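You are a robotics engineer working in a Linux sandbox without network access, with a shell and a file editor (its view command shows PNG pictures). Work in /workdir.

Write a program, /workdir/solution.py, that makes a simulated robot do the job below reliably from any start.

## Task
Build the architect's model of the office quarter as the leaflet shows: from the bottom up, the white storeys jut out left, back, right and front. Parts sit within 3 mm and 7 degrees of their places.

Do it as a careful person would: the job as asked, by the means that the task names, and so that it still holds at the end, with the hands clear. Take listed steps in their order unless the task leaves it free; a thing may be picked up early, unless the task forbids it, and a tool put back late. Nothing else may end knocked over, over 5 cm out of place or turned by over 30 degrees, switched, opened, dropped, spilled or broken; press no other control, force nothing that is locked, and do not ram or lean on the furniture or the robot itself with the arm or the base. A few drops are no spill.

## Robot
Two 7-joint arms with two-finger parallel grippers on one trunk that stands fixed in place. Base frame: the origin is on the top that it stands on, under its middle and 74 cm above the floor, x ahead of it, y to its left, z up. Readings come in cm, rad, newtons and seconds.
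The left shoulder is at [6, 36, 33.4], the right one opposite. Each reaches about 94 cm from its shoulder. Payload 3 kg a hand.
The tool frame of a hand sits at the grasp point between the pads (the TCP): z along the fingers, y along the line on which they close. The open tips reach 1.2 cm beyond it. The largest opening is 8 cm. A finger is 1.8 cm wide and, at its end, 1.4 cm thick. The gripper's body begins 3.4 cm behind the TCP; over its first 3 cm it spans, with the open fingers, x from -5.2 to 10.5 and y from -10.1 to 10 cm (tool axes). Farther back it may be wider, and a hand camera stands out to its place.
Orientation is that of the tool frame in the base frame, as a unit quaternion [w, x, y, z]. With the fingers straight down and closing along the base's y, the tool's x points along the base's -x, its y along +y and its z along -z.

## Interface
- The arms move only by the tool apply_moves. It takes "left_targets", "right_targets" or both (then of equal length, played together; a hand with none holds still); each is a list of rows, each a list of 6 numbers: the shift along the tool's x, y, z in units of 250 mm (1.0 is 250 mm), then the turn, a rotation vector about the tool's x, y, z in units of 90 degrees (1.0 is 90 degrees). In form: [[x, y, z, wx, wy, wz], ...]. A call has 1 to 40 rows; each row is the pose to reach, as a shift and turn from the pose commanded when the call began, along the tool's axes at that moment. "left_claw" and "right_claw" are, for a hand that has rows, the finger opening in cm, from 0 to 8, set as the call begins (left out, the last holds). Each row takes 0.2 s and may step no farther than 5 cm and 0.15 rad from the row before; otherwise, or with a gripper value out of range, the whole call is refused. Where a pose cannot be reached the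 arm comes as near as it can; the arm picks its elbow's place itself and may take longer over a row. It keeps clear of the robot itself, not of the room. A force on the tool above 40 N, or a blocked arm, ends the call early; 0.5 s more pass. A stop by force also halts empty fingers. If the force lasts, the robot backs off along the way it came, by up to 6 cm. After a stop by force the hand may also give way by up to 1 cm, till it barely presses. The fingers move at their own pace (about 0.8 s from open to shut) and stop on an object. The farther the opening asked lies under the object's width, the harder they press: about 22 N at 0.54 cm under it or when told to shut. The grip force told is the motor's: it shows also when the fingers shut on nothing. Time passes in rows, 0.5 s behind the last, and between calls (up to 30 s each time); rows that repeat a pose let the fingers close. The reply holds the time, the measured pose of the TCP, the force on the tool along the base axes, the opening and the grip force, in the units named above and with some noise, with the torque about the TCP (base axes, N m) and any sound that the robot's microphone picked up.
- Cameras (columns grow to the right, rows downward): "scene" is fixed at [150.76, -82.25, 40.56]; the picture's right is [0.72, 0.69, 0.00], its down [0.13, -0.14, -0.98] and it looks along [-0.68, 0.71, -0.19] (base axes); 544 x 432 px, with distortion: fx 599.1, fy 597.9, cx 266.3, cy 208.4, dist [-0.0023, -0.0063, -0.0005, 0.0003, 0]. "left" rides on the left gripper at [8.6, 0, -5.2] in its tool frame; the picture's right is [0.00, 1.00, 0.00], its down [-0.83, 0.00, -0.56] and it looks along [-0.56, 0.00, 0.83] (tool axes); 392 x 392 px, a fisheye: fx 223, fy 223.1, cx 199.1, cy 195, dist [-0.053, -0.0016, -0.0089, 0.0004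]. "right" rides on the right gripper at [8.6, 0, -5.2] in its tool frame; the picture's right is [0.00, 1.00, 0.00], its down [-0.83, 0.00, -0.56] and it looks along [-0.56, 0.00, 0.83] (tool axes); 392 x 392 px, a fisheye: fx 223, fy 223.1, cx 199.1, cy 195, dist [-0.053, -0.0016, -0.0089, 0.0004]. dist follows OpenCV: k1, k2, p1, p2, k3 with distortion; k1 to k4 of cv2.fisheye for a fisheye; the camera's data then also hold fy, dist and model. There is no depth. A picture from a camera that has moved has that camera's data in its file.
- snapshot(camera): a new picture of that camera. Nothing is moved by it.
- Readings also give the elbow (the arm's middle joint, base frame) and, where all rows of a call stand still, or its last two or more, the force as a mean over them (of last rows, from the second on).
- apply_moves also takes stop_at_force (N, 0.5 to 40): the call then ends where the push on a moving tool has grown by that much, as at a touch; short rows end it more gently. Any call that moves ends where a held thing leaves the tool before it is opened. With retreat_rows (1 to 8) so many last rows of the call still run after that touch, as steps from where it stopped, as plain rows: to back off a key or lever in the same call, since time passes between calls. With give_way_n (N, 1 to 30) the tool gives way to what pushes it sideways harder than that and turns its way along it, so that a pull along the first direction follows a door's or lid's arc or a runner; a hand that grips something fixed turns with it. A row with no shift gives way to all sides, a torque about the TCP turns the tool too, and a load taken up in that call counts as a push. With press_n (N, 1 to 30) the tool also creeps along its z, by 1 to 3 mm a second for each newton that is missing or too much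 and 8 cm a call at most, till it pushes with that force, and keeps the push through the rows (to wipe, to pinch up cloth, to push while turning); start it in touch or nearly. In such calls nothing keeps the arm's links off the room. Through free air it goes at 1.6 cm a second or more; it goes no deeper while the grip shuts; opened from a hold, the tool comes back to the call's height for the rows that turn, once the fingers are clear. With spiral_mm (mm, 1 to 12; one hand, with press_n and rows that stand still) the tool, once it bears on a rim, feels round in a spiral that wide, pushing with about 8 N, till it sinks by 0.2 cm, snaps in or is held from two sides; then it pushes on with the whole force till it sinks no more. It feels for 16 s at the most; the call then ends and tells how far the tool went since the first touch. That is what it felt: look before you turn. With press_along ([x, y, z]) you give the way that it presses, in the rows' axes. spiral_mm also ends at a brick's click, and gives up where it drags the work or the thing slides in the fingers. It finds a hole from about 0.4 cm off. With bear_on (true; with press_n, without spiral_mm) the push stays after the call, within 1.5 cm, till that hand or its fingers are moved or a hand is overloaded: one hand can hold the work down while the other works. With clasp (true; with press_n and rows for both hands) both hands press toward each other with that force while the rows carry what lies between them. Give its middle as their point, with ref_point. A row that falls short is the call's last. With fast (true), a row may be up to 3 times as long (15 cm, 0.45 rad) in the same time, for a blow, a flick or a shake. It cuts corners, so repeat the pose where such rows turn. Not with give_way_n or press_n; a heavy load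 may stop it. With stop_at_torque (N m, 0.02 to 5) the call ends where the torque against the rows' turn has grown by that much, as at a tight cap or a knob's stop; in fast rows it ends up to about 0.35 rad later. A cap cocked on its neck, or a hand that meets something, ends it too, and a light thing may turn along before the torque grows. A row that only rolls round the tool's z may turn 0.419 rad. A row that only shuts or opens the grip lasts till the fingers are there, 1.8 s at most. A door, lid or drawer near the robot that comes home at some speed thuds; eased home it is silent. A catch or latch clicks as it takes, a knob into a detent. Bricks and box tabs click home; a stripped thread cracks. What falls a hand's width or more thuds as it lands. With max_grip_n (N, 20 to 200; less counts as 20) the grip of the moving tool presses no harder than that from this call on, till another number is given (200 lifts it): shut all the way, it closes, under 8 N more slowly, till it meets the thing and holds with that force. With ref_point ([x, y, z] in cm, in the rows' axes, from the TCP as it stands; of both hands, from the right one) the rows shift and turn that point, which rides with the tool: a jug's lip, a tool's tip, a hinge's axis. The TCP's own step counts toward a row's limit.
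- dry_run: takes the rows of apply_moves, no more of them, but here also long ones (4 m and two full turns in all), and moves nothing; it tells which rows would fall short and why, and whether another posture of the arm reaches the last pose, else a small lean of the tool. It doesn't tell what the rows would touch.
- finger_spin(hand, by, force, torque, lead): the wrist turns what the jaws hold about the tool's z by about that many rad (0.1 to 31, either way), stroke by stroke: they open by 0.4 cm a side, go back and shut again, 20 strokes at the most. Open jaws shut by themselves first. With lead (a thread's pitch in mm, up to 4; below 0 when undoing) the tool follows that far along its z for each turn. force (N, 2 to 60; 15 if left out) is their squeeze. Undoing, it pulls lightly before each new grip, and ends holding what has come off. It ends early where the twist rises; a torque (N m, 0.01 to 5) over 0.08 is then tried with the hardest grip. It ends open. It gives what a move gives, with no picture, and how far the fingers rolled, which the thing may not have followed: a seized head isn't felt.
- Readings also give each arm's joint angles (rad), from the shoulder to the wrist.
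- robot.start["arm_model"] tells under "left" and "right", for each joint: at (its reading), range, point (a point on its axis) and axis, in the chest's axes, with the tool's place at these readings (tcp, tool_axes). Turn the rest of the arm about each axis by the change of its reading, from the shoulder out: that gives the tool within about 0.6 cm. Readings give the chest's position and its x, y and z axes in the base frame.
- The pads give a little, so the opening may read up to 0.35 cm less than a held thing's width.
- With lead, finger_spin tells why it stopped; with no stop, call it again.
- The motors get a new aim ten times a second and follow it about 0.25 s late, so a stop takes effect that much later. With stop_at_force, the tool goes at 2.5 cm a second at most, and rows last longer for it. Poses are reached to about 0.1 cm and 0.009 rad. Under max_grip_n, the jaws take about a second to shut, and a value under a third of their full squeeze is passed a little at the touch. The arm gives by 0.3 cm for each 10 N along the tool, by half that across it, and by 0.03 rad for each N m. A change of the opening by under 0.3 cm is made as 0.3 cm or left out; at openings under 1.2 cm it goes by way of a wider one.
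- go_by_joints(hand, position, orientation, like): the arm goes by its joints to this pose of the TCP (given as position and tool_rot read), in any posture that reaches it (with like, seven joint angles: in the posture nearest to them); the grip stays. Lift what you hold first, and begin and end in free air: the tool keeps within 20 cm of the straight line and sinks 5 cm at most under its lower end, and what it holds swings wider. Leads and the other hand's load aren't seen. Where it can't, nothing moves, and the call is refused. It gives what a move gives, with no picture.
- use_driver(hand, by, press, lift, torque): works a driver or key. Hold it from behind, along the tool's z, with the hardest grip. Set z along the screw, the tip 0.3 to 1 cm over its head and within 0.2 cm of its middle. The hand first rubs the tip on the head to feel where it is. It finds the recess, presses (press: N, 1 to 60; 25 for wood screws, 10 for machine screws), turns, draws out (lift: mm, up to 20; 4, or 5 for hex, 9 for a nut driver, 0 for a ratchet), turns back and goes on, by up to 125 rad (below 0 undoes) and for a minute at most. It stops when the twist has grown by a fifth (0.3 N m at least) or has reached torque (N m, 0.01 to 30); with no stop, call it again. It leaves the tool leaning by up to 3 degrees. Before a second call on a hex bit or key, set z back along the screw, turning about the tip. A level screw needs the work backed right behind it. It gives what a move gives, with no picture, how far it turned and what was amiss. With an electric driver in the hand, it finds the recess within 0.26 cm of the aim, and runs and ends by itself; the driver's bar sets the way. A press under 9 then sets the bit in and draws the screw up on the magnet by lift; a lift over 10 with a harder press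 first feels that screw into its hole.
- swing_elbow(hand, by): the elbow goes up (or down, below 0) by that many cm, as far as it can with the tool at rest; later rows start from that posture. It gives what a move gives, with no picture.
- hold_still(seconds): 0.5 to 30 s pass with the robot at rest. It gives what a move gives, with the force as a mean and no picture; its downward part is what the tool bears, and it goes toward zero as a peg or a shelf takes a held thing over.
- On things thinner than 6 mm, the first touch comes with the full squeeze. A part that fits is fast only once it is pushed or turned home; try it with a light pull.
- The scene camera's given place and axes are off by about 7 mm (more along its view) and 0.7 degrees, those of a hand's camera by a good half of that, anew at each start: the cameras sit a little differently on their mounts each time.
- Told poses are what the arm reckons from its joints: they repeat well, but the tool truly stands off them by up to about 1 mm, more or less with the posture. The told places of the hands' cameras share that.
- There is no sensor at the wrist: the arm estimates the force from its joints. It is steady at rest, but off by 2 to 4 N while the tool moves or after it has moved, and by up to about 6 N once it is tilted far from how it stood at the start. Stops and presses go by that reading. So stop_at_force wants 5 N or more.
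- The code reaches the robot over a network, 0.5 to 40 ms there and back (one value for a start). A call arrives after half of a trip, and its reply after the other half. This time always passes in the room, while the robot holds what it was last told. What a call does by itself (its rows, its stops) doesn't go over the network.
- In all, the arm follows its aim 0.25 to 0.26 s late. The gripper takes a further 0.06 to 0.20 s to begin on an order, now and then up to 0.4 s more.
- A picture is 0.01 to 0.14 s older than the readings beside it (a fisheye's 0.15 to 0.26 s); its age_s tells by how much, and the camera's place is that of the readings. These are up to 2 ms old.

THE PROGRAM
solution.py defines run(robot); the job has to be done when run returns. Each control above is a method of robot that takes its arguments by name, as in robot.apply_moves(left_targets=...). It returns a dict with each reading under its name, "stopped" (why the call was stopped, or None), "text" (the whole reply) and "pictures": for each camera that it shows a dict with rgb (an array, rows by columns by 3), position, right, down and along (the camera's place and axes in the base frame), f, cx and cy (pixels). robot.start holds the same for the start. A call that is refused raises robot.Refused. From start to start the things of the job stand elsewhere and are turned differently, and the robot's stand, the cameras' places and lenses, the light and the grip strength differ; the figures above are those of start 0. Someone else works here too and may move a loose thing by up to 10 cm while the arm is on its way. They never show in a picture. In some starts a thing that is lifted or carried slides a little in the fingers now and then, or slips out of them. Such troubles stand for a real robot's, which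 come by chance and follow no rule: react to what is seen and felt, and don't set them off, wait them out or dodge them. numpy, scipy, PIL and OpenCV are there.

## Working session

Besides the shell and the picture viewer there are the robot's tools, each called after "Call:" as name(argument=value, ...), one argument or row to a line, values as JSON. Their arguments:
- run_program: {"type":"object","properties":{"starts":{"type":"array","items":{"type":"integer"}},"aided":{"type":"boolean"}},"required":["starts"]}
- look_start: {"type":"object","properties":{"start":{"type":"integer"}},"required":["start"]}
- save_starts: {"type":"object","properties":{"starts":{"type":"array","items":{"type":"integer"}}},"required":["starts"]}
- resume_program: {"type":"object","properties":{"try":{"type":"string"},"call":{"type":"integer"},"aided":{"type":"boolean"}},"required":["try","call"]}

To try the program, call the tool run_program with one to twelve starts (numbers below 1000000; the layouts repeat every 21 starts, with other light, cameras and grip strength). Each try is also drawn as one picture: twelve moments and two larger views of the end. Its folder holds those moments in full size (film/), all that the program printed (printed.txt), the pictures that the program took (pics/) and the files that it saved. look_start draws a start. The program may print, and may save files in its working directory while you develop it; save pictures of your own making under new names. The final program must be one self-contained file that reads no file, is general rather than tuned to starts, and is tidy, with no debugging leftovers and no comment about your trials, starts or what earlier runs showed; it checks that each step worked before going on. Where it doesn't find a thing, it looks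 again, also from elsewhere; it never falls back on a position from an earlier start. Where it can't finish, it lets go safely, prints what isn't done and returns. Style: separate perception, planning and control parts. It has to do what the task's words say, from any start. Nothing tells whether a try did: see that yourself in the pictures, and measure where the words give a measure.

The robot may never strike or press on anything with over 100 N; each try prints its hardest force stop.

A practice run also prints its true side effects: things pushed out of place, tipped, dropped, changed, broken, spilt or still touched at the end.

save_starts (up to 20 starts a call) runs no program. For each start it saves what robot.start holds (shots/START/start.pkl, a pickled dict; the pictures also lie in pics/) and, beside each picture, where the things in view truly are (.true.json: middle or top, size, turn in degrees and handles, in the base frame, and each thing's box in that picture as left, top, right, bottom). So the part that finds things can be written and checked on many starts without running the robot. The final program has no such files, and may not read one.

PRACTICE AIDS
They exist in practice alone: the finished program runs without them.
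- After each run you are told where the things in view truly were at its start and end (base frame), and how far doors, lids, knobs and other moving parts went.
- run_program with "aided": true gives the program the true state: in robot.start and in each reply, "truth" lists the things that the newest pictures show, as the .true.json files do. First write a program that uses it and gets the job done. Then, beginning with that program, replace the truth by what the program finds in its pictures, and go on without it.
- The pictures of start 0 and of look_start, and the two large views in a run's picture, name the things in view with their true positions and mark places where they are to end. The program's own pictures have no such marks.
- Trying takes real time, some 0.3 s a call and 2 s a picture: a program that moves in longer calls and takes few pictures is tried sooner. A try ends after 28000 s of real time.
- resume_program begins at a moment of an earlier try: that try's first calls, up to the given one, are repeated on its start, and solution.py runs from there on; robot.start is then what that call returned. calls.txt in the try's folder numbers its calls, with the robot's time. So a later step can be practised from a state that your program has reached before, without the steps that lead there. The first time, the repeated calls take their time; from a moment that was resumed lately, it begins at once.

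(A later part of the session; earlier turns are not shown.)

```bash
cd /workdir && sed -n 1,400p src/3_perception.py
```

```text
# ======================================================================================
# Perception
# ======================================================================================

# The hand camera as built, in the tool frame; its columns are right, down and along.
CAMERA_MOUNT = pose((8.6, 0, -5.2), turn(EY, -34.25) @ turn(EZ, 90))
EDGE_DIRECTIONS = 8
FOCAL_LENGTH = 223
SURE, LIKELY, DOUBTFUL = 0.45, 0.36, 0.22
TONE_AXES = np.array([[1 / 3, 1 / 3, 1 / 3], [0.5, 0, -0.5], [-0.5, 1, -0.5]], np.float32)
PAINT_TONES = np.array(list(PAINTS.values()), np.float32)
PAINT_SPREADS = np.c_[np.full(len(PAINTS), 0.5),
                      0.07 + 0.15 * np.hypot(PAINT_TONES[:, 1], PAINT_TONES[:, 2]),
                      0.022 + 0.15 * np.hypot(PAINT_TONES[:, 1], PAINT_TONES[:, 2])].astype(np.float32)
PAINT_SPREADS[PAINT_INDEX["mirror"]] *= 1.6


def colour_tones(rgb):
    """Brightness, warmth and greenness on a log scale, where a change of light is only a shift."""
    return np.log(np.asarray(rgb, np.float32) + 8) @ TONE_AXES.T


def paint_match(tones, paints):
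    """How well tones agree with paints, from 0 to 1. Being darker counts less, as shade does that."""
    errors = (tones - PAINT_TONES[paints]) / PAINT_SPREADS[paints]
    errors[..., 0] = np.maximum(errors[..., 0], 0.65 * errors[..., 0])
    return np.exp(-0.5 * np.sum(errors ** 2, -1))


def finger_solids(opening, margin=0.0):
    """The two fingers in the tool frame, each as pad, slanted shank and root."""
    solids = []
    for side in (-1, 1):
        def layer(z, inner, outer, half):
            return [(x * (half + margin), side * (opening / 2 + y), z)
                    for x in (-1, 1) for y in (inner, outer + margin)]
        solids.append(Solid(layer(1.22 + margin, 0, 1.42, 0.9) + layer(-0.6 - margin, 0, 1.5, 0.92)))
        solids.append(Solid(layer(-0.5, 0.9 - margin, 1.5, 0.95) + layer(-2.2, 1.3 - margin, 2.62, 1.05)))
        solids.append(Solid(layer(-2.1, 1.0 - margin, 2.62, 1.05) + layer(-3.5, 1.0 - margin, 2.62, 1.05)))
    return solids


class Camera:
    """What is learned about a hand's camera: its true seat on the mount and its white."""

    def __init__(self):
        self.correction = np.eye(4)
        self.white = None

    def take_white(self, plinth, views):
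        """Takes the plinth's grey as the colour that the paints are told against."""
        spots = transform(plinth, PLINTH.spot_points[PLINTH.spot_paints == PAINT_INDEX["grey"]])
        views = [view for view in views if view.camera is self]
        tones = [view.sample(view.raw_tones, view.project(spots)[None])[0][view.sees(spots)] for view in views]
        self.white = np.median(np.vstack(tones), axis=0)
        for view in views:
            view.paint_maps.clear()


class View:
    """One picture of a hand camera, with its lens and the hand's own outline."""

    def __init__(self, picture, camera, tool, opening):
        self.camera, self.tool = camera, tool
        self.rgb = cv2.GaussianBlur(picture["rgb"].astype(np.float32), (0, 0), 0.6)
        self.raw_tones = colour_tones(cv2.GaussianBlur(self.rgb, (0, 0), 0.5))
        self.focal = np.array([picture["f"], picture["fy"]])
        self.middle = np.array([picture["cx"], picture["cy"]])
        self.distortion = np.asarray(picture["dist"], float)
        axes = Rotation.from_matrix(np.c_[picture["right"], picture["down"], picture["along"]]).as_matrix()
        self.told = pose(tool[:3, 3], axes @ CAMERA_MOUNT[:3, :3].T) @ CAMERA_MOUNT
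        own = finger_solids(opening, 0.12) + [Solid.box((-2.6, -10.3, -10), (2.6, 10.3, -3.25))]
        self.blockers = [solid.placed(tool) for solid in own]
        self.paint_maps = {}
        if camera.white is None:
            pixels = self.raw_tones[40:250, 60:330].reshape(-1, 3)
            camera.white = np.median(pixels[pixels[:, 0] > np.percentile(pixels[:, 0], 80)], axis=0)

    @property
    def frame(self):
        return self.told @ self.camera.correction

    @property
    def eye(self):
        return self.frame[:3, 3]

    def project(self, points):
        frame = self.frame
        local = (points - frame[:3, 3]) @ frame[:3, :3]
        off_axis = np.hypot(local[..., 0], local[..., 1]) + 1e-9
        angle = np.arctan2(off_axis, local[..., 2]).clip(0, 1.3)
        square, k = angle * angle, self.distortion
        bent = angle * (1 + square * (k[0] + square * (k[1] + square * (k[2] + square * k[3]))))
        return self.middle + self.focal * local[..., :2] * (bent / off_axis)[..., None]

    def covers(self, pixels, margin=4):
        size = np.array(self.rgb.shape[1::-1]) - 1
        inside = np.all((pixels > margin) & (pixels < size - margin), axis=-1)
        return inside & (np.linalg.norm((pixels - self.middle) / self.focal, axis=-1) < 0.96 - margin / self.focal[0])

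    def sees(self, points, solids=()):
        seen = self.covers(self.project(points))
        if seen.any():
            eye, middle = self.eye, points.mean(0)
            spread, ray = np.linalg.norm(points - middle, axis=1).max(), middle - eye
            solids = [*self.blockers, *solids]
            offsets = np.array([solid.centre for solid in solids]) - eye
            aside = np.linalg.norm(offsets - np.clip(offsets @ ray / (ray @ ray), 0, 1)[:, None] * ray, axis=1)
            for solid, gap in zip(solids, aside):
                if gap < solid.radius + spread:
                    seen &= ~solid.hides(eye, points)
        return seen

    @staticmethod
    def sample(image, pixels):
        pixels = pixels.astype(np.float32)
        return cv2.remap(image, pixels[..., 0], pixels[..., 1], cv2.INTER_LINEAR, borderMode=cv2.BORDER_REPLICATE)

    def tones(self, pixels):
        return self.sample(self.raw_tones, pixels) - self.camera.white

    @cached_property
    def edge_field(self):
        """Edge clarity per pixel, and the cosine and sine of twice the edge normal's angle."""
        dx, dy = (cv2.Sobel(self.rgb, -1, *order, ksize=1) for order in ((1, 0), (0, 1)))
        xx, yy, xy = (dx * dx).sum(2), (dy * dy).sum(2), (dx * dy).sum(2)
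        square = (xx + yy) / (0.03 * self.rgb.sum(2) + 5) ** 2
        return square / (square + 1), (xx - yy) / (xx + yy + 1e-6), 2 * xy / (xx + yy + 1e-6)

    @cached_property
    def edge_maps(self):
        """How clear an edge lies near each pixel, for each of several directions."""
        clarity, cosine, sine = self.edge_field
        maps = [clarity * (cosine * np.cos(angle) + sine * np.sin(angle)).clip(0) ** 2
                for angle in np.arange(EDGE_DIRECTIONS, dtype=np.float32) * 2 * np.pi / EDGE_DIRECTIONS]
        return np.array([255 * cv2.GaussianBlur(cv2.dilate(m, np.ones((2, 2))), (0, 0), 1.0) for m in maps], np.uint8)

    def paint_map(self, paint):
        if paint not in self.paint_maps:
            self.paint_maps[paint] = (255 * np.sqrt(paint_match(self.raw_tones - self.camera.white, paint))).astype(np.uint8)
        return self.paint_maps[paint]

    def novelty(self, things):
        """A weight for each pixel, which is low where one of the known things is seen."""
        weights = np.ones(self.rgb.shape[:2], np.float32)
        for thing in things:
            pixels = self.project(transform(thing.frame, thing.shape.skin))
            pixels = np.rint(pixels[self.covers(pixels, -40)]).astype(np.int32)
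            if len(pixels) > 2:
                cv2.fillConvexPoly(weights, cv2.convexHull(pixels), 0.35)
        return cv2.erode(weights, np.ones((3, 3)))

    def seed_map(self, shape, known):
        """High where the shape's paint is ringed by edges of all directions, and no known thing accounts for it."""
        blur, novelty = 5 * shape.solids[0].radius, self.novelty(known)
        clarity, cosine, sine = self.edge_field
        clarity, cosine, sine = (cv2.GaussianBlur(clarity * part, (0, 0), blur) for part in (1, cosine, sine))
        paint = cv2.GaussianBlur(novelty * (self.paint_map(shape.main_paint) / np.float32(255)) ** 2, (0, 0), blur / 2)
        return paint * np.sqrt((clarity - np.hypot(cosine, sine) - 0.02).clip(0))


def outline_samples(shape, eye):
    """Samples along the outlines of a shape's rounded solids, as seen from an eye in its frame."""
    rows = []
    for corners, paint, weight in shape.outlines:
        middle = corners.mean(0)
        ahead = unit(middle - eye)
        basis = rotation_onto(EZ, ahead)
        local = (corners - eye) @ basis
        flat = (local[:, :2] / local[:, 2:] * np.linalg.norm(middle - eye)).astype(np.float32)
        loop = cv2.convexHull(flat, returnPoints=False)[:, 0]
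        loop = np.r_[loop, loop[0]]
        arc = np.r_[0, np.cumsum(np.linalg.norm(np.diff(flat[loop], axis=0), axis=1))]
        count = max(6, int(arc[-1] / shape.spacing))
        at = (np.arange(count) + 0.5) * arc[-1] / count
        points, before, after = (np.stack([np.interp((at + step) % arc[-1], arc, corners[loop, axis])
                                           for axis in range(3)], 1) for step in (0, -0.06, 0.06))
        tangents = unit(after - before)
        inward = unit(np.cross(tangents, points - eye))
        inward *= 2 * np.sum(inward * (middle - points), 1, keepdims=True)
        free = ~shape.buried(points - 0.06 * unit(inward), 0.0)
        paints = np.tile([paint, UNKNOWN_PAINT], (count, 1))
        rows.append([column[free] for column in
                     (points, tangents, np.stack([inward, inward], 1), paints, np.full(count, weight))])
    return rows


def edge_samples(shape, eye):
    """Points, tangents, face vectors, paints and weights of the edges that face an eye in the shape's frame.

    Edges count less where they are foreshortened, crowded by the next one or alike on both sides.
    """
    facing = np.einsum("nfk,nk->nf", shape.edge_normals, eye - shape.edge_points) > 0
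    paints = np.where(facing, shape.edge_paints, UNKNOWN_PAINT)
    shown = facing.any(1)
    rows = [[column[shown] for column in
             (shape.edge_points, shape.edge_tangents, shape.edge_across, paints, shape.edge_weights)]]
    columns = [np.concatenate(column) for column in zip(*rows, *outline_samples(shape, eye))]
    lifted = columns[0] + 0.05 * unit(eye - columns[0])
    clear = ~np.any([solid.hides(eye, lifted) for solid in shape.solids], axis=0)
    points, tangents, across, paints, weights = (column[clear] for column in columns)
    scale = FOCAL_LENGTH / np.linalg.norm(points - eye, axis=1)
    aside = np.cross(tangents, unit(points - eye))
    widths = np.abs(np.einsum("nfk,nk->nf", across, unit(aside))) * scale[:, None]
    weights = weights * np.clip(np.linalg.norm(aside, axis=1) * scale * shape.spacing / 2.5, 0, 1)
    weights *= np.clip(np.where(paints != UNKNOWN_PAINT, widths, 9).min(1) / 2 - 0.4, 0.15, 1)
    weights *= np.where(paints[:, 0] == paints[:, 1], 0.3, 1)
    return points, tangents, across, paints, weights


def spot_weights(shape, eye):
    """How squarely each painted spot faces an eye in the shape's frame."""
    facing = np.sum(shape.spot_normals * unit(eye - shape.spot_points), 1).clip(0)
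    return facing * ~np.any([solid.hides(eye, shape.spot_points) for solid in shape.solids], axis=0)


# Edge samples matched in a picture: pixels per cm across the edge, how far off the edge was found
# (pixels), how clear it was (0 to 1) and how much the sample counts.
Matches = namedtuple("Matches", "points gradients offsets clarity weights")


def match_edges(shape, frame, view, solids, reach):
    """Looks across each visible edge of the shape, up to reach pixels, for the picture's edge."""
    points, tangents, across, paints, weights = edge_samples(shape, transform(inverse(frame), view.eye))
    points = transform(frame, points)
    seen = view.sees(points, solids) if len(points) else np.zeros(0, bool)
    if seen.sum() < 3:
        return None
    points, paints, weights = points[seen], paints[seen], weights[seen]
    tangents, across = tangents[seen] @ frame[:3, :3].T, across[seen] @ frame[:3, :3].T
    pixels = view.project(points)
    jacobian = (view.project(points[:, None] + 0.01 * np.eye(3)) - pixels[:, None]) / 0.01
    run = unit(np.einsum("nk,nkp->np", tangents, jacobian))
    normal = run[:, ::-1] * [1, -1]
    gradients = np.einsum("nkp,np->nk", jacobian, normal)
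    widths = np.einsum("nfk,nk->nf", across, gradients)
    known = paints != UNKNOWN_PAINT

    steps = np.arange(-reach - 2, reach + 3)
    line = pixels[:, None] + steps[:, None] * normal[:, None]
    profile = sum(view.sample(view.rgb, line + shift * run[:, None]) for shift in (-1.0, 0.0, 1.0)) / 3
    slope = np.linalg.norm(profile[:, 2:] - profile[:, :-2], axis=2)
    contrast = slope / (0.03 * profile[:, 1:-1].sum(2) + 5)
    before, here, after = slope[:, :-2], slope[:, 1:-1], slope[:, 2:]
    clarity = (contrast ** 2 / (contrast ** 2 + 1))[:, 1:-1] * ((here >= before) & (here > after))
    tones = view.tones(line)
    for face in range(2):
        beside = np.where((widths[:, face] > 0)[:, None, None], tones[:, 4:], tones[:, :-4])
        beyond = np.where((widths[:, face] > 0)[:, None, None], tones[:, :-4], tones[:, 4:])
        inner, outer = (paint_match(side, paints[:, face, None]) for side in (beside, beyond))
        agreement = (0.15 + 0.85 * np.sqrt(inner)) * np.clip(1 + inner - outer, 0.3, 1)
        clarity = clarity * np.where(known[:, face, None], agreement, 1) ** (1 / known.sum(1))[:, None]
    best = np.argmax(clarity * np.exp(-0.5 * (steps[2:-2] / (0.6 * reach)) ** 2), axis=1)
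    rows = np.arange(len(best))
    before, here, after = before[rows, best], here[rows, best], after[rows, best]
    offsets = steps[2:-2][best] + np.clip(0.5 * (after - before) / (2 * here - before - after + 1e-6), -0.5, 0.5)
    return Matches(points, gradients, offsets, clarity[rows, best], weights)


def twist_rows(matches, centre):
    return np.c_[matches.gradients, np.cross(matches.points - centre, matches.gradients)]


def robust_weights(matches, residuals, scale):
    return matches.weights * matches.clarity / (1 + (residuals / scale) ** 2) ** 2 / (2 * scale) ** 2


def belief(shift, spin, axes=np.eye(3)):
    """The information matrix of a pose known to shift (cm) and spin (degrees), each per axis or for all."""
    basis = np.kron(np.eye(2), axes)
    spreads = np.r_[np.broadcast_to(shift, 3), np.radians(np.broadcast_to(spin, 3))]
    return basis @ np.diag(spreads ** -2.0) @ basis.T


Fit = namedtuple("Fit", "frame score edges colour seen information")


def judge(shape, frame, views, solids):
    """How much of the shape's edges and paints the views show at this pose, and how much they could."""
    found = possible = painted = spots = 0.0
    for view in views:
        matches = match_edges(shape, frame, view, solids, 2)
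        if matches is None:
            continue
        found += np.sum(matches.weights * matches.clarity * np.exp(-0.5 * (matches.offsets / 0.9) ** 2))
        possible += matches.weights.sum()
        points = transform(frame, shape.spot_points)
        facing = spot_weights(shape, transform(inverse(frame), view.eye)) * view.sees(points, solids)
        painted += facing @ paint_match(view.tones(view.project(points)[None])[0], shape.spot_paints) ** 0.5
        spots += facing.sum()
    edges, colour = found / (possible + 2), painted / (spots + 1e-6)
    return Fit(frame, edges * np.sqrt(colour), edges, colour, possible, None)


def fit(shape, frame, views, solids, prior, reaches=(6, 4, 3, 2, 2), expected=None):
    """Moves a shape's pose onto the edges in the views, held by a prior about the expected pose."""
    expected = frame if expected is None else expected
    information = prior
    for reach in reaches:
        found = [m for m in (match_edges(shape, frame, view, solids, reach) for view in views) if m is not None]
        if not found:
            break
        matches = Matches(*(np.concatenate(column) for column in zip(*found)))
        centre = transform(frame, shape.centre)
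        rows, pull = twist_rows(matches, centre), twist_between(frame, expected, shape.centre)
        twist = np.zeros(6)
        for scale in np.geomspace(reach, reach / 3.5, 4):
            weighted = rows.T * robust_weights(matches, matches.offsets - rows @ twist, scale)
            information = weighted @ rows + prior
            twist = np.linalg.solve(information, weighted @ matches.offsets + prior @ pull)
        frame = twisted(frame, twist, centre)
    return judge(shape, frame, views, solids)._replace(information=information)


def calibrate(plinth, views, solids):
    """Finds each camera's seat on its mount, and the plinth's pose, from views of the plinth.

    Each view may stand off by a little on its own, as the arm's told poses do.
    """
    cameras = list(dict.fromkeys(view.camera for view in views))
    size = 6 + 6 * len(cameras) + 3 * len(views)
    prior = np.diag(np.r_[np.diag(belief((5, 5, 0.1), (0.1, 0.1, 10))),
                          np.tile(np.diag(belief(0.4, 0.5)), len(cameras)), np.full(3 * len(views), 0.04 ** -2)])
    total = np.zeros(size)
    for reach in (9, 7, 5, 3, 2, 2):
        found = []
        for index, view in enumerate(views):
            matches = match_edges(PLINTH, shifted(plinth, total[size - 3 * (index + 1):][:3]), view, solids, reach)
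            if matches is None:
                continue
            rows = np.zeros((len(matches.points), size))
            rows[:, :6] = twist_rows(matches, plinth[:3, 3])
            first = 6 + 6 * cameras.index(view.camera)
            rows[:, first:first + 6] = -twist_rows(matches, view.eye) @ np.kron(np.eye(2), view.frame[:3, :3])
            rows[:, size - 3 * (index + 1):][:, :3] = matches.gradients
            found.append((*matches, rows))
        *columns, rows = (np.concatenate(column) for column in zip(*found))
        matches, step = Matches(*columns), np.zeros(size)
        for scale in np.geomspace(reach, reach / 3.5, 4):
            weighted = rows.T * robust_weights(matches, matches.offsets - rows @ step, scale)
            step = np.linalg.solve(weighted @ rows + prior, weighted @ matches.offsets - prior @ total)
        total += step
        plinth = twisted(plinth, step[:6], plinth[:3, 3])
        for index, camera in enumerate(cameras):
            camera.correction = camera.correction @ twisted(np.eye(4), step[6 + 6 * index:][:6], np.zeros(3))
    return plinth


def draw(weights, count):
    """Indices of count samples, spread over the weights."""
    total = np.cumsum(weights + 1e-9)
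    return np.searchsorted(total, (np.arange(count) + 0.5) / count * total[-1])


@lru_cache(maxsize=None)
def template(shape, direction):
    """A fixed number of edge points, tangents, spots and paints, as seen from a direction in the shape's frame."""
    eye = shape.anchor + unit(direction) * (20 + shape.radius)
    points, tangents, _, _, weights = edge_samples(shape, eye)
    edges, spots = draw(weights, 48 + 4 * int(shape.radius)), draw(spot_weights(shape, eye), 16 + 2 * int(shape.radius))
    return points[edges] - shape.anchor, tangents[edges], shape.spot_points[spots] - shape.anchor, shape.spot_paints[spots]


def rate_poses(shape, rotations, anchors, views):
    """Rough scores, by rotation and anchor place, of the shape in the views. The places lie close together."""
    middle = anchors.mean(0)
    edges = colour = 0.0
    for view in views:
        directions = np.rint(4 * unit(view.eye - middle) @ rotations).astype(int)
        points, tangents, spots, paints = map(np.array, zip(*(template(shape, tuple(d)) for d in directions.tolist())))
        points, tangents, spots = (vectors @ rotations.transpose(0, 2, 1) for vectors in (points, tangents, spots))
        pixels = view.project(middle + points)
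        run = view.project(middle + points + 0.05 * tangents) - pixels
        layers = np.rint(np.arctan2(-run[..., 0], run[..., 1]) / np.pi * EDGE_DIRECTIONS).astype(int) % EDGE_DIRECTIONS
        height, width = view.rgb.shape[:2]
        shifts = np.rint(view.project(anchors) - view.project(middle)).astype(int) @ [1, width]

        def mean_of(maps, layers, pixels):
            shown = view.covers(pixels, 10)
            index = np.where(shown, layers * height * width + np.rint(pixels).astype(int) @ [1, width], 0)
            values = maps.take(index[..., None] + shifts, mode="clip").astype(np.float32)
            return np.einsum("rm,rmn->rn", (shown / (shown.sum(1, keepdims=True) + 5) / 255).astype(np.float32), values)

        used, paint_layers = np.unique(paints, return_inverse=True)
        edges = edges + mean_of(view.edge_maps, layers, pixels)
        colour = colour + mean_of(np.array([view.paint_map(paint) for paint in used]),
                                  paint_layers.reshape(paints.shape), view.project(middle + spots))
    return edges * colour / len(views) ** 2


def best_poses(shape, rotations, middles, reach, step, views):
    """For each rotation the best score and anchor place, out of squares of places about the middles."""
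    squares = [grid(middle, reach, step) for middle in middles]
    scores = np.hstack([rate_poses(shape, rotations, square, views) for square in squares])
    return scores.max(1), np.vstack(squares)[scores.argmax(1)]


def anchored(shape, anchor, rotation):
    return pose(anchor - rotation @ shape.anchor, rotation)
```

```bash
cd /workdir && sed -n 400,740p src/3_perception.py; cat dev/sv.py
```

```text
@lru_cache(maxsize=None)
def rest_rotations(shape):
    """Rotations in which a part may lie about: on any face or, if it is round, with its axis any way."""
    step = np.degrees(0.6 / shape.radius)
    if shape.is_round:
        step *= 1 if shape.is_peg else 2
        return np.vstack([yaws(step / max(np.sin(np.radians(lean)), 0.01)) @ turn(EX, lean)
                          for lean in np.arange(0, 181, 15 if shape.is_peg else 30)])
    faces = [np.eye(3), turn(EX, 180), turn(EX, 90), turn(EY, 90), turn(EY, -90)][:4 if shape.symmetry < 4 else 3]
    return np.vstack([yaws(step, end=360 / (shape.symmetry if index < 2 else 1)) @ face for index, face in enumerate(faces)])


def lookalikes(shape, frame):
    """The poses that leave the shape's main body where it is but its studs and sockets elsewhere."""
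    if shape.is_round:
        turns = [turn(EX, 180)]
    else:
        turns = [turn(EX, 180)] + [turn(EY, 180), turn(EZ, 180)] * (shape.symmetry == 1)
    return [frame @ anchored(shape, shape.anchor, rotation) for rotation in turns]


def best_views(views, point, solids, count):
    """The nearest views that show a point, from places that are not all alike."""
    views = [view for view in views if view.covers(view.project(point), 25) and view.sees(point[None], solids)[0]]
    chosen = []
    while views and len(chosen) < count:
        def cost(view):
            ray = view.eye - point
            alike = max([np.exp(-degrees_between(ray, other.eye - point) / 12) for other in chosen], default=0)
            return np.linalg.norm(ray) * (1 + alike) / max(unit(ray)[2], 0.1)
        chosen.append(min(views, key=cost))
        views.remove(chosen[-1])
    return chosen


LEANS = np.array([np.eye(3)] + [turn((np.cos(a), np.sin(a), 0), lean) for lean, count in ((8, 6), (16, 10), (24, 12))
                                for a in np.arange(count) * 2 * np.pi / count])


def plausibility(shape, frame, solids):
    """Near 1 where a part rests on something, less where it would float, cut into things or tip over."""
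    points = transform(frame, np.r_[shape.skin, [shape.anchor]])
    gaps = Body(solids + TABLE.solids).distances(points)
    floating, cutting = max(gaps.min() - 0.1, 0), max(-gaps.min() - 0.15, 0)
    support = cv2.convexHull(points[gaps < max(gaps.min(), 0) + 0.2, :2].astype(np.float32))
    tipping = max(-cv2.pointPolygonTest(support, tuple(points[-1, :2]), True) - 0.3, 0)
    return ((0.5 + 0.5 * np.exp(-(floating / 0.4) ** 2)) * (0.8 + 0.2 * np.exp(-(tipping / 0.4) ** 2))
            * np.exp(-(cutting / 0.6) ** 2))


def levelled(shape, frame):
    """The pose turned so that the part lies on a face or stands, if it nearly does; else None."""
    axis = 2 if shape.is_round else np.abs(frame[2, :3]).argmax()
    up = frame[:3, axis] * np.sign(frame[2, axis])
    if degrees_between(up, EZ) > (50 if shape.is_round else 8):
        return None
    return anchored(shape, transform(frame, shape.anchor), rotation_onto(up, EZ) @ frame[:3, :3])


def settle(shape, frame, views, solids, reaches=(4, 3, 2, 2)):
    """Fits a loose part, both freely and as resting on what is under it, and takes the likelier."""
    def rated(result, bonus=1.0):
        return result._replace(score=result.score * plausibility(shape, result.frame, solids) * bonus)

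    fits = [rated(fit(shape, frame, views, solids, belief(0.7, 12), reaches))]
    level = levelled(shape, fits[0].frame)
    for start, lean in [(fits[0].frame, 5)] + [(level, 0.1)] * (level is not None):
        grounds = [0, BOARD_TOP, BOARD_TOP + PLINTH_TOP] + [RACK_TOP - TREE_DEPTH] * (shape.is_peg and start is level)
        for rise in np.subtract(grounds, transform(start, shape.skin)[:, 2].min()):
            if abs(rise) < 0.5:
                resting = fit(shape, raised(start, rise), views, solids, belief((0.7, 0.7, 0.03), (lean, lean, 12)), (3, 2))
                fits.append(rated(resting, 1.06 + 0.08 * shape.is_peg if start is level else 1.02))
    return max(fits, key=lambda result: result.score)


def distinct_best(shape, rotations, scores, degrees, count):
    """Indices of the best scores, with rotations that differ by so much, or give another outline."""
    scores, least = scores.copy(), max(0.06, 0.8 * scores.max())
    while count > 0 and scores.max() > least:
        index, count = scores.argmax(), count - 1
        yield index
        cosines = np.einsum("rij,ij->rj", rotations, rotations[index])
        scores[(cosines[:, 2] if shape.is_round else np.abs(cosines).min(1)) > np.cos(np.radians(degrees))] = 0


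def guesses(shape, seed, views):
    """Likely poses of a part whose anchor lies near a seed point, the best first."""
    rotations = rest_rotations(shape)
    scores, anchors = best_poses(shape, rotations, [seed + EZ * z for z in (-0.9, 0, 0.9)], 1.5, 0.3, views[:3])
    for index in distinct_best(shape, rotations, scores, 30, 3):
        turned = np.vstack([LEANS @ turn(EZ, yaw) @ rotations[index] for yaw in (-6, 0, 6)])
        levels = [anchors[index] + EZ * z for z in (-0.6, -0.3, 0, 0.3, 0.6)]
        fine, places = best_poses(shape, turned, levels, 0.45, 0.15, views[:3])
        for best in distinct_best(shape, turned, fine, 10, 3):
            yield anchored(shape, places[best], turned[best])


def examine(shape, seed, views, solids):
    """The best fit of a part whose anchor lies near a seed point."""
    views = best_views(views, seed + EZ, solids, 4)
    fits = []
    for frame in guesses(shape, seed, views) if len(views) > 1 else ():
        fits.append(settle(shape, frame, views, solids))
        best = max(fits, key=lambda result: result.score)
        if best.score > SURE + (0.25 if shape.is_peg else 0.05) or best.score < DOUBTFUL - 0.2 + 0.06 * min(len(fits), 4):
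            break
    if not fits or best.score < DOUBTFUL / 2:
        return None
    flipped = [settle(shape, frame, views, solids, (2,)) for frame in lookalikes(shape, best.frame)]
    return max([best, *flipped], key=lambda result: result.score * (1.05 if result.frame[2, 2] > 0.8 else 1))


class Search:
    """Looks for parts at the points of a space, in a set of views."""

    def __init__(self, world, views, points):
        self.world, self.views, self.points = world, views, points
        self.sights = []
        for view in views:
            near = np.flatnonzero(unit(view.eye - points)[:, 2] > 0.7)
            near = near[view.sees(points[near])]
            weights = np.linalg.norm(points[near] - view.eye, axis=1) ** -4.0
            self.sights.append((near, np.rint(view.project(points[near])).astype(int), weights))

    def promise(self, shape):
        known = [thing for thing in self.world.things if thing is not self.world.board]
        total, weight = np.zeros((2, len(self.points)))
        for view, (near, pixels, weights) in zip(self.views, self.sights):
            total[near] += weights * view.seed_map(shape, known)[pixels[:, 1], pixels[:, 0]]
            weight[near] += weights
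        return total / (weight + 40.0 ** -4)

    def find(self, shape, count):
        """Poses for parts of a kind apart from what is known, the best first. It stops once count of them are sure."""
        promise, solids = self.promise(shape), self.world.solids()
        index = np.flatnonzero(promise > 0.15 * promise.max())
        promise, points = promise[index], self.points[index]
        for solid in solids:
            promise[solid.distance(points) < 0.3] = 0
        found = []
        for _ in range(14 + 6 * count):
            if not promise.any() or sum(result.score > SURE for result in found) >= count:
                break
            seed = points[promise.argmax()]
            promise[np.abs(points - seed).max(1) < 1.6] = 0
            result = examine(shape, seed, self.views, solids)
            result = result and self.world.credit(shape, result)
            if result is None or result.score < DOUBTFUL:
                continue
            rivals = [other for other in found if same_place(shape, result.frame, other.frame)]
            if all(result.score > other.score for other in rivals):
                found = [other for other in found if not any(other is rival for rival in rivals)] + [result]
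            if result.score > SURE:
                promise[shape.solids[0].distance(transform(inverse(result.frame), points)) < 2.0] *= 0.5
                promise[shape.solids[0].distance(transform(inverse(result.frame), points)) < 1.0] = 0
        return sorted(found, key=lambda result: -result.score)


def beyond_doubt(shape, result):
    """Whether a find needs no closer look. The slant of a round part is hard to tell from afar."""
    if shape.is_round:
        return shape is not SPIRE and result.score > SURE + 0.1
    return result.score > SURE


def same_place(shape, frame, other):
    """Whether two parts of a kind would cut into each other."""
    core = shape.anchor + 0.6 * (shape.solids[0].corners - shape.anchor)
    return shape.solids[0].distance(transform(inverse(other) @ frame, core)).min() < 0


def scan(shape, rotations, middle, reach, views, solids, prior):
    """The best fit of a large thing whose anchor lies at the height of a middle, and within reach of it."""
    scores, anchors = best_poses(shape, rotations, grid(middle, reach, 3.0), 1.2, 0.6, views)
    fits = [fit(shape, anchored(shape, anchors[index], rotations[index]), views, solids, prior, (8, 6, 4, 3, 2, 2))
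            for index in np.argsort(-scores)[:6]]
    return max(fits, key=lambda result: result.score)


class Thing:
    """A shape at a pose, with the score of the fit that put it there."""

    def __init__(self, shape, frame, score=SURE):
        self.shape, self.score = shape, score
        self.move_to(frame)

    def move_to(self, frame):
        self.frame, self.body = frame, self.shape.body.placed(frame)
        self.centre = transform(frame, self.shape.centre)


class World:
    """What is known of the things on the table: the layout, the loose parts and the model so far."""

    def __init__(self):
        self.board = self.leaflet = self.plinth = None
        self.loose, self.seated, self.phantoms = [], {}, []

    @property
    def things(self):
        return [thing for thing in (self.board, self.leaflet, self.plinth, *self.seated.values(), *self.loose) if thing]

    def solids(self, without=None):
        return [solid for thing in self.things if thing is not without for solid in thing.body.solids]

    def place(self, index):
        return self.plinth.frame @ STEPS[index].place

    def find_layout(self, views, middle):
        """Finds the plinth, the board and the leaflet in pictures from high up. Tells whether it did."""
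        level = belief((3, 3, 0.05), (0.1, 0.1, 5))
        plinth = scan(PLINTH, yaws(3), (*middle, BOARD_TOP + PLINTH.anchor[2]), (15, 24), views, [], level)
        if plinth.score < DOUBTFUL:
            return False
        self.plinth = Thing(PLINTH, plinth.frame)
        for camera in {view.camera for view in views}:
            camera.take_white(plinth.frame, views)
        across = np.vstack([yaws(1.5, 66, 115), yaws(1.5, -114, -65)])
        board = scan(BOARD, across, (*self.plinth.centre[:2], BOARD.anchor[2]), (9, 15), views, self.plinth.body.solids, level)
        self.board = Thing(BOARD, board.frame)
        behind = self.board.centre * (1, 1, 0) + (-24, 0, LEAFLET_FOOT)
        leaflet = scan(LEAFLET, yaws(2, 60, 121) @ LEAFLET_LEAN, behind, (9, 27), views, [], belief((3, 3, 0.1), (1, 1, 5)))
        self.leaflet = Thing(LEAFLET, leaflet.frame)
        return min(board.score, leaflet.score) > DOUBTFUL / 2

    def calibrate(self, views):
        self.plinth.move_to(calibrate(self.plinth.frame, views, []))
        for camera in {view.camera for view in views}:
            camera.take_white(self.plinth.frame, views)

    def track_layout(self, views):
        for thing, lean in ((self.board, 0.1), (self.leaflet, 1.0)):
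            prior = belief((0.5, 0.5, 0.05), (lean, lean, 1))
            thing.move_to(fit(thing.shape, thing.frame, views, self.solids(thing), prior, (5, 3, 2)).frame)

    def move_plinth(self, frame):
        change = frame @ inverse(self.plinth.frame)
        for thing in [self.plinth, *self.seated.values()]:
            thing.move_to(change @ thing.frame)

    def track_plinth(self, views, hiding=()):
        """Refits the plinth, and the model with it. Tells whether it is still there."""
        level = pose((*self.plinth.frame[:2, 3], BOARD_TOP), turn(EZ, heading(self.plinth.frame[:3, 0])))
        result = fit(PLINTH, level, views, self.solids(self.plinth) + list(hiding), belief((0.4, 0.4, 0.08), (0.12, 0.12, 1.5)))
        if result.score > DOUBTFUL:
            self.move_plinth(result.frame)
        return result.score > DOUBTFUL

    def find_plinth(self, views):
        middle = (*self.plinth.frame[:2, 3], BOARD_TOP + PLINTH.anchor[2])
        result = scan(PLINTH, yaws(3), middle, 12, views, [], belief((3, 3, 0.05), (0.1, 0.1, 5)))
        if result.score > DOUBTFUL:
            self.move_plinth(result.frame)
        return self.track_plinth(views)

    def track(self, thing, views, hiding=(), slack=0.3):
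        """Refits a part that is thought not to have moved, or only a little."""
        shape, solids = thing.shape, self.solids(thing) + list(hiding)
        lean = 4 if shape.is_peg else 1.5
        prior = belief((slack, slack, 0.06), (lean, lean, 5))
        result = fit(shape, thing.frame, views, solids, prior)
        if result.score < 0.7 * thing.score and result.seen > 5 and slack > 0.2:
            rotations = yaws(5, -20, 21) @ thing.frame[:3, :3]
            scores, anchors = best_poses(shape, rotations, [transform(thing.frame, shape.anchor)], 1.2, 0.15, views)
            nudged = fit(shape, anchored(shape, anchors[scores.argmax()], rotations[scores.argmax()]), views, solids, prior)
            if nudged.score > max(1.3 * result.score, 0.7 * thing.score):
                return nudged
        return result

    def track_loose(self, views, target=None):
        """Refits the loose parts that the views show well, and returns those that are gone, after dropping them."""
        gone = []
        for thing in self.loose:
            near = [view for view in best_views(views, thing.centre, self.solids(thing), 3)
                    if np.linalg.norm(view.eye - thing.centre) < 27]
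            if thing is target:
                near = views
            if near:
                result = self.track(thing, near)
                if result.score < min(0.55 * thing.score, DOUBTFUL) and (thing is target or result.seen > 15):
                    gone.append(thing)
                elif thing is target or result.score > 0.85 * thing.score:
                    thing.move_to(result.frame)
        self.loose = [thing for thing in self.loose if thing not in gone]
        return gone

    def forget(self, thing):
        """Drops a loose part that could not be taken. A find at the same place counts for less from now on."""
        self.loose.remove(thing)
        self.phantoms.append(thing)

    def credit(self, shape, result):
        """A find, with its score lowered for each time that no such part could be taken there."""
        count = sum(thing.shape is shape and same_place(shape, result.frame, thing.frame) for thing in self.phantoms)
        return result._replace(score=result.score * 0.85 ** count)

    def missing(self, held=()):
        """How many parts of each kind are not accounted for."""
        known = [thing.shape for thing in [*self.loose, *self.seated.values(), *held]]
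        return {shape: count - known.count(shape) for shape, count in KIT.items() if count > known.count(shape)}

    def aim(self, index):
        """Where to seat a step's part: at its place, but within the play of its socket on the carrier."""
        step, place = STEPS[index], self.place(index)
        if step.carrier is None:
            return place
        carrier = self.seated[step.carrier].frame
        offset = (carrier[:3, 3] - self.place(step.carrier)[:3, 3]) * (1, 1, 0)
        play = 0.0 if step.shape.is_peg else 0.04
        return shifted(place, unit(offset) * max(np.linalg.norm(offset) - play, 0))

    def misfit(self, index, frame):
        """How far, in cm and degrees, a pose is from a step's place."""
        shape, place = STEPS[index].shape, self.place(index)
        distance = np.linalg.norm(transform(frame, shape.centre) - transform(place, shape.centre))
        if shape.is_round:
            return distance, degrees_between(frame[:3, 2], place[:3, 2])
        return distance, np.degrees(Rotation.from_matrix((inverse(frame) @ place @ shape.symmetries)[:, :3, :3]).magnitude().min())


def measure_held(shape, expected, view, solids, height_known=False):
    """Fits a part between the fingers. It may have slid or swung there since it was at the expected pose."""
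    axes, height = view.tool[:3, :3], belief((9, 9, 0.02 if height_known else 9), 90)
    tilt = 4 if shape.is_peg else 1.5
    best = fit(shape, expected, [view], solids, belief((0.15, 0.05, 0.08), (tilt, tilt + 1, tilt), axes) + height, (5, 3, 2, 2))
    loose = belief((0.4, 0.06, 0.4), (tilt, 12, tilt), axes) + height
    small = itertools.product([0], [0] if height_known else (0, 0.4, 0.8), (0, -12, 12))
    large = itertools.product((0, -0.8, 0.8, -1.6, 1.6), (0, 0.7), (0, -25, 25, -50, 50))
    for slips, gain in ((small, 1.15), (large, 1.5)):
        starts = [twisted(expected, np.r_[aside * axes[:, 0] - drop * EZ, np.radians(swing) * axes[:, 1]], view.tool[:3, 3])
                  for aside, drop, swing in slips]
        slid = max((fit(shape, start, [view], solids, loose, (7, 4, 3, 2, 2)) for start in starts), key=lambda result: result.score)
        if slid.score > max(gain * best.score, 0.7 * DOUBTFUL):
            best = slid
        if best.score > DOUBTFUL:
            break
    return best
"""Surveys for offline tests: name -> (views, truth, world)"""
from lr import *
B0={0:(53.5,12.35,90),7:(53.5,12.35,90),8:(48.6,18,90),10:(53.5,13,90),15:(54.0,10.5,93.5),16:(52.8,15,90)}
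L0={0:(33.78,20.9,94.6),7:(29.5,7.45,91.3),8:(29.9,6.5,88.6),10:(28.9,7.7,86.7),15:(30.1,8.1,93.4),16:(30.3,5.8,79.6)}
def load_survey(name):
    W=World()
    if name.startswith('008'):
        s=int(name.split('start')[1]); V,T,P,cams=survey(s); b=B0[s]; l=L0[s]
        W.board=Thing(BOARD,pose((b[0],b[1],0),turn(EZ,b[2]))); W.plinth=Thing(PLINTH,P); W.leaflet=Thing(LEAFLET,pose((l[0],l[1],.68),turn(EZ,l[2])@LEAFLET_LEAN))
        for c in cams.values(): c.take_white(P,V[:10])
        W.track_layout(V); return V,T,W
    r=Run(name); ns=[n for n,p in enumerate(r.P) if p['caller'][-2] in('find_layout','survey','survey_views') and 'survey' in p['caller'] or p['caller'][-3]=='survey' and 'search' not in p['caller']]
    ns=[n for n in ns if 'search' not in r.P[n]['caller'] and 'look_closer' not in r.P[n]['caller']]
    w=r.P[ns[-1]]['world']; W.board,W.leaflet,W.plinth=Thing(BOARD,w['board']),Thing(LEAFLET,w['leaflet']),Thing(PLINTH,w['plinth'])
    for c in r.cams.values(): c.correction=np.eye(4)
    V=[r.view(n) for n in ns]; cal=[v for v in V if 'survey_views' not in r.P[v.n]['caller']]
    W.calibrate(cal); W.track_layout(V); T={}
    for v in V:
        for t in v.truth or (): T[(t['name'],tuple(np.round(t['centre'])))]=t
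    return [v for v in V if 'find_layout' not in r.P[v.n]['caller']],list(T.values()),W
def vs_truth(shape,frame,T):
    T=[t for t in T if shape.name in t['name']]; c=transform(frame,shape.centre)
    if not T: return '?'
    t=min(T,key=lambda t:np.linalg.norm(c-t['centre'])); d=np.linalg.norm(c-t['centre']); lean=degrees_between(frame[:3,2],EZ)
    if d>3: return 'at %s lean %.0f'%(c.round(1),lean)
    return 'ok' if d<.25 and abs(lean-t['tilt'])<5 else 'OFF %.2f lean %.0f/%.0f'%(d,lean,t['tilt'])
if __name__=='__main__':
    for name in sys.argv[1:]:
        V,T,W=load_survey(name); t0=time.time(); S=Search(W,V,transform(W.board.frame,block_of_points((0,0),(48,26),5))); out=[]; line=[]
        for sh,n in KIT.items():
            t=time.time(); f=S.find(sh,n)
            for r in f[:n]: W.loose.append(Thing(sh,r.frame,r.score)); out.append((sh.name,r.frame,r.score))
            txt=['%.2f %s'%(r.score,vs_truth(sh,r.frame,T)) for r in f]
            if len(f)!=n or time.time()-t>6 or any(r.score<SURE or not x.endswith('ok') for r,x in zip(f,txt)): line.append('   %s %.0fs: %s'%(sh.name,time.time()-t,'; '.join(txt[:n+2])))
        print(name,len(V),'views %.0fs'%(time.time()-t0)); print('\n'.join(line),flush=True)
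        pickle.dump(dict(board=W.board.frame,leaflet=W.leaflet.frame,plinth=W.plinth.frame,loose=out),open(f'/workdir/dev/found_{name}.pkl','wb'))
```

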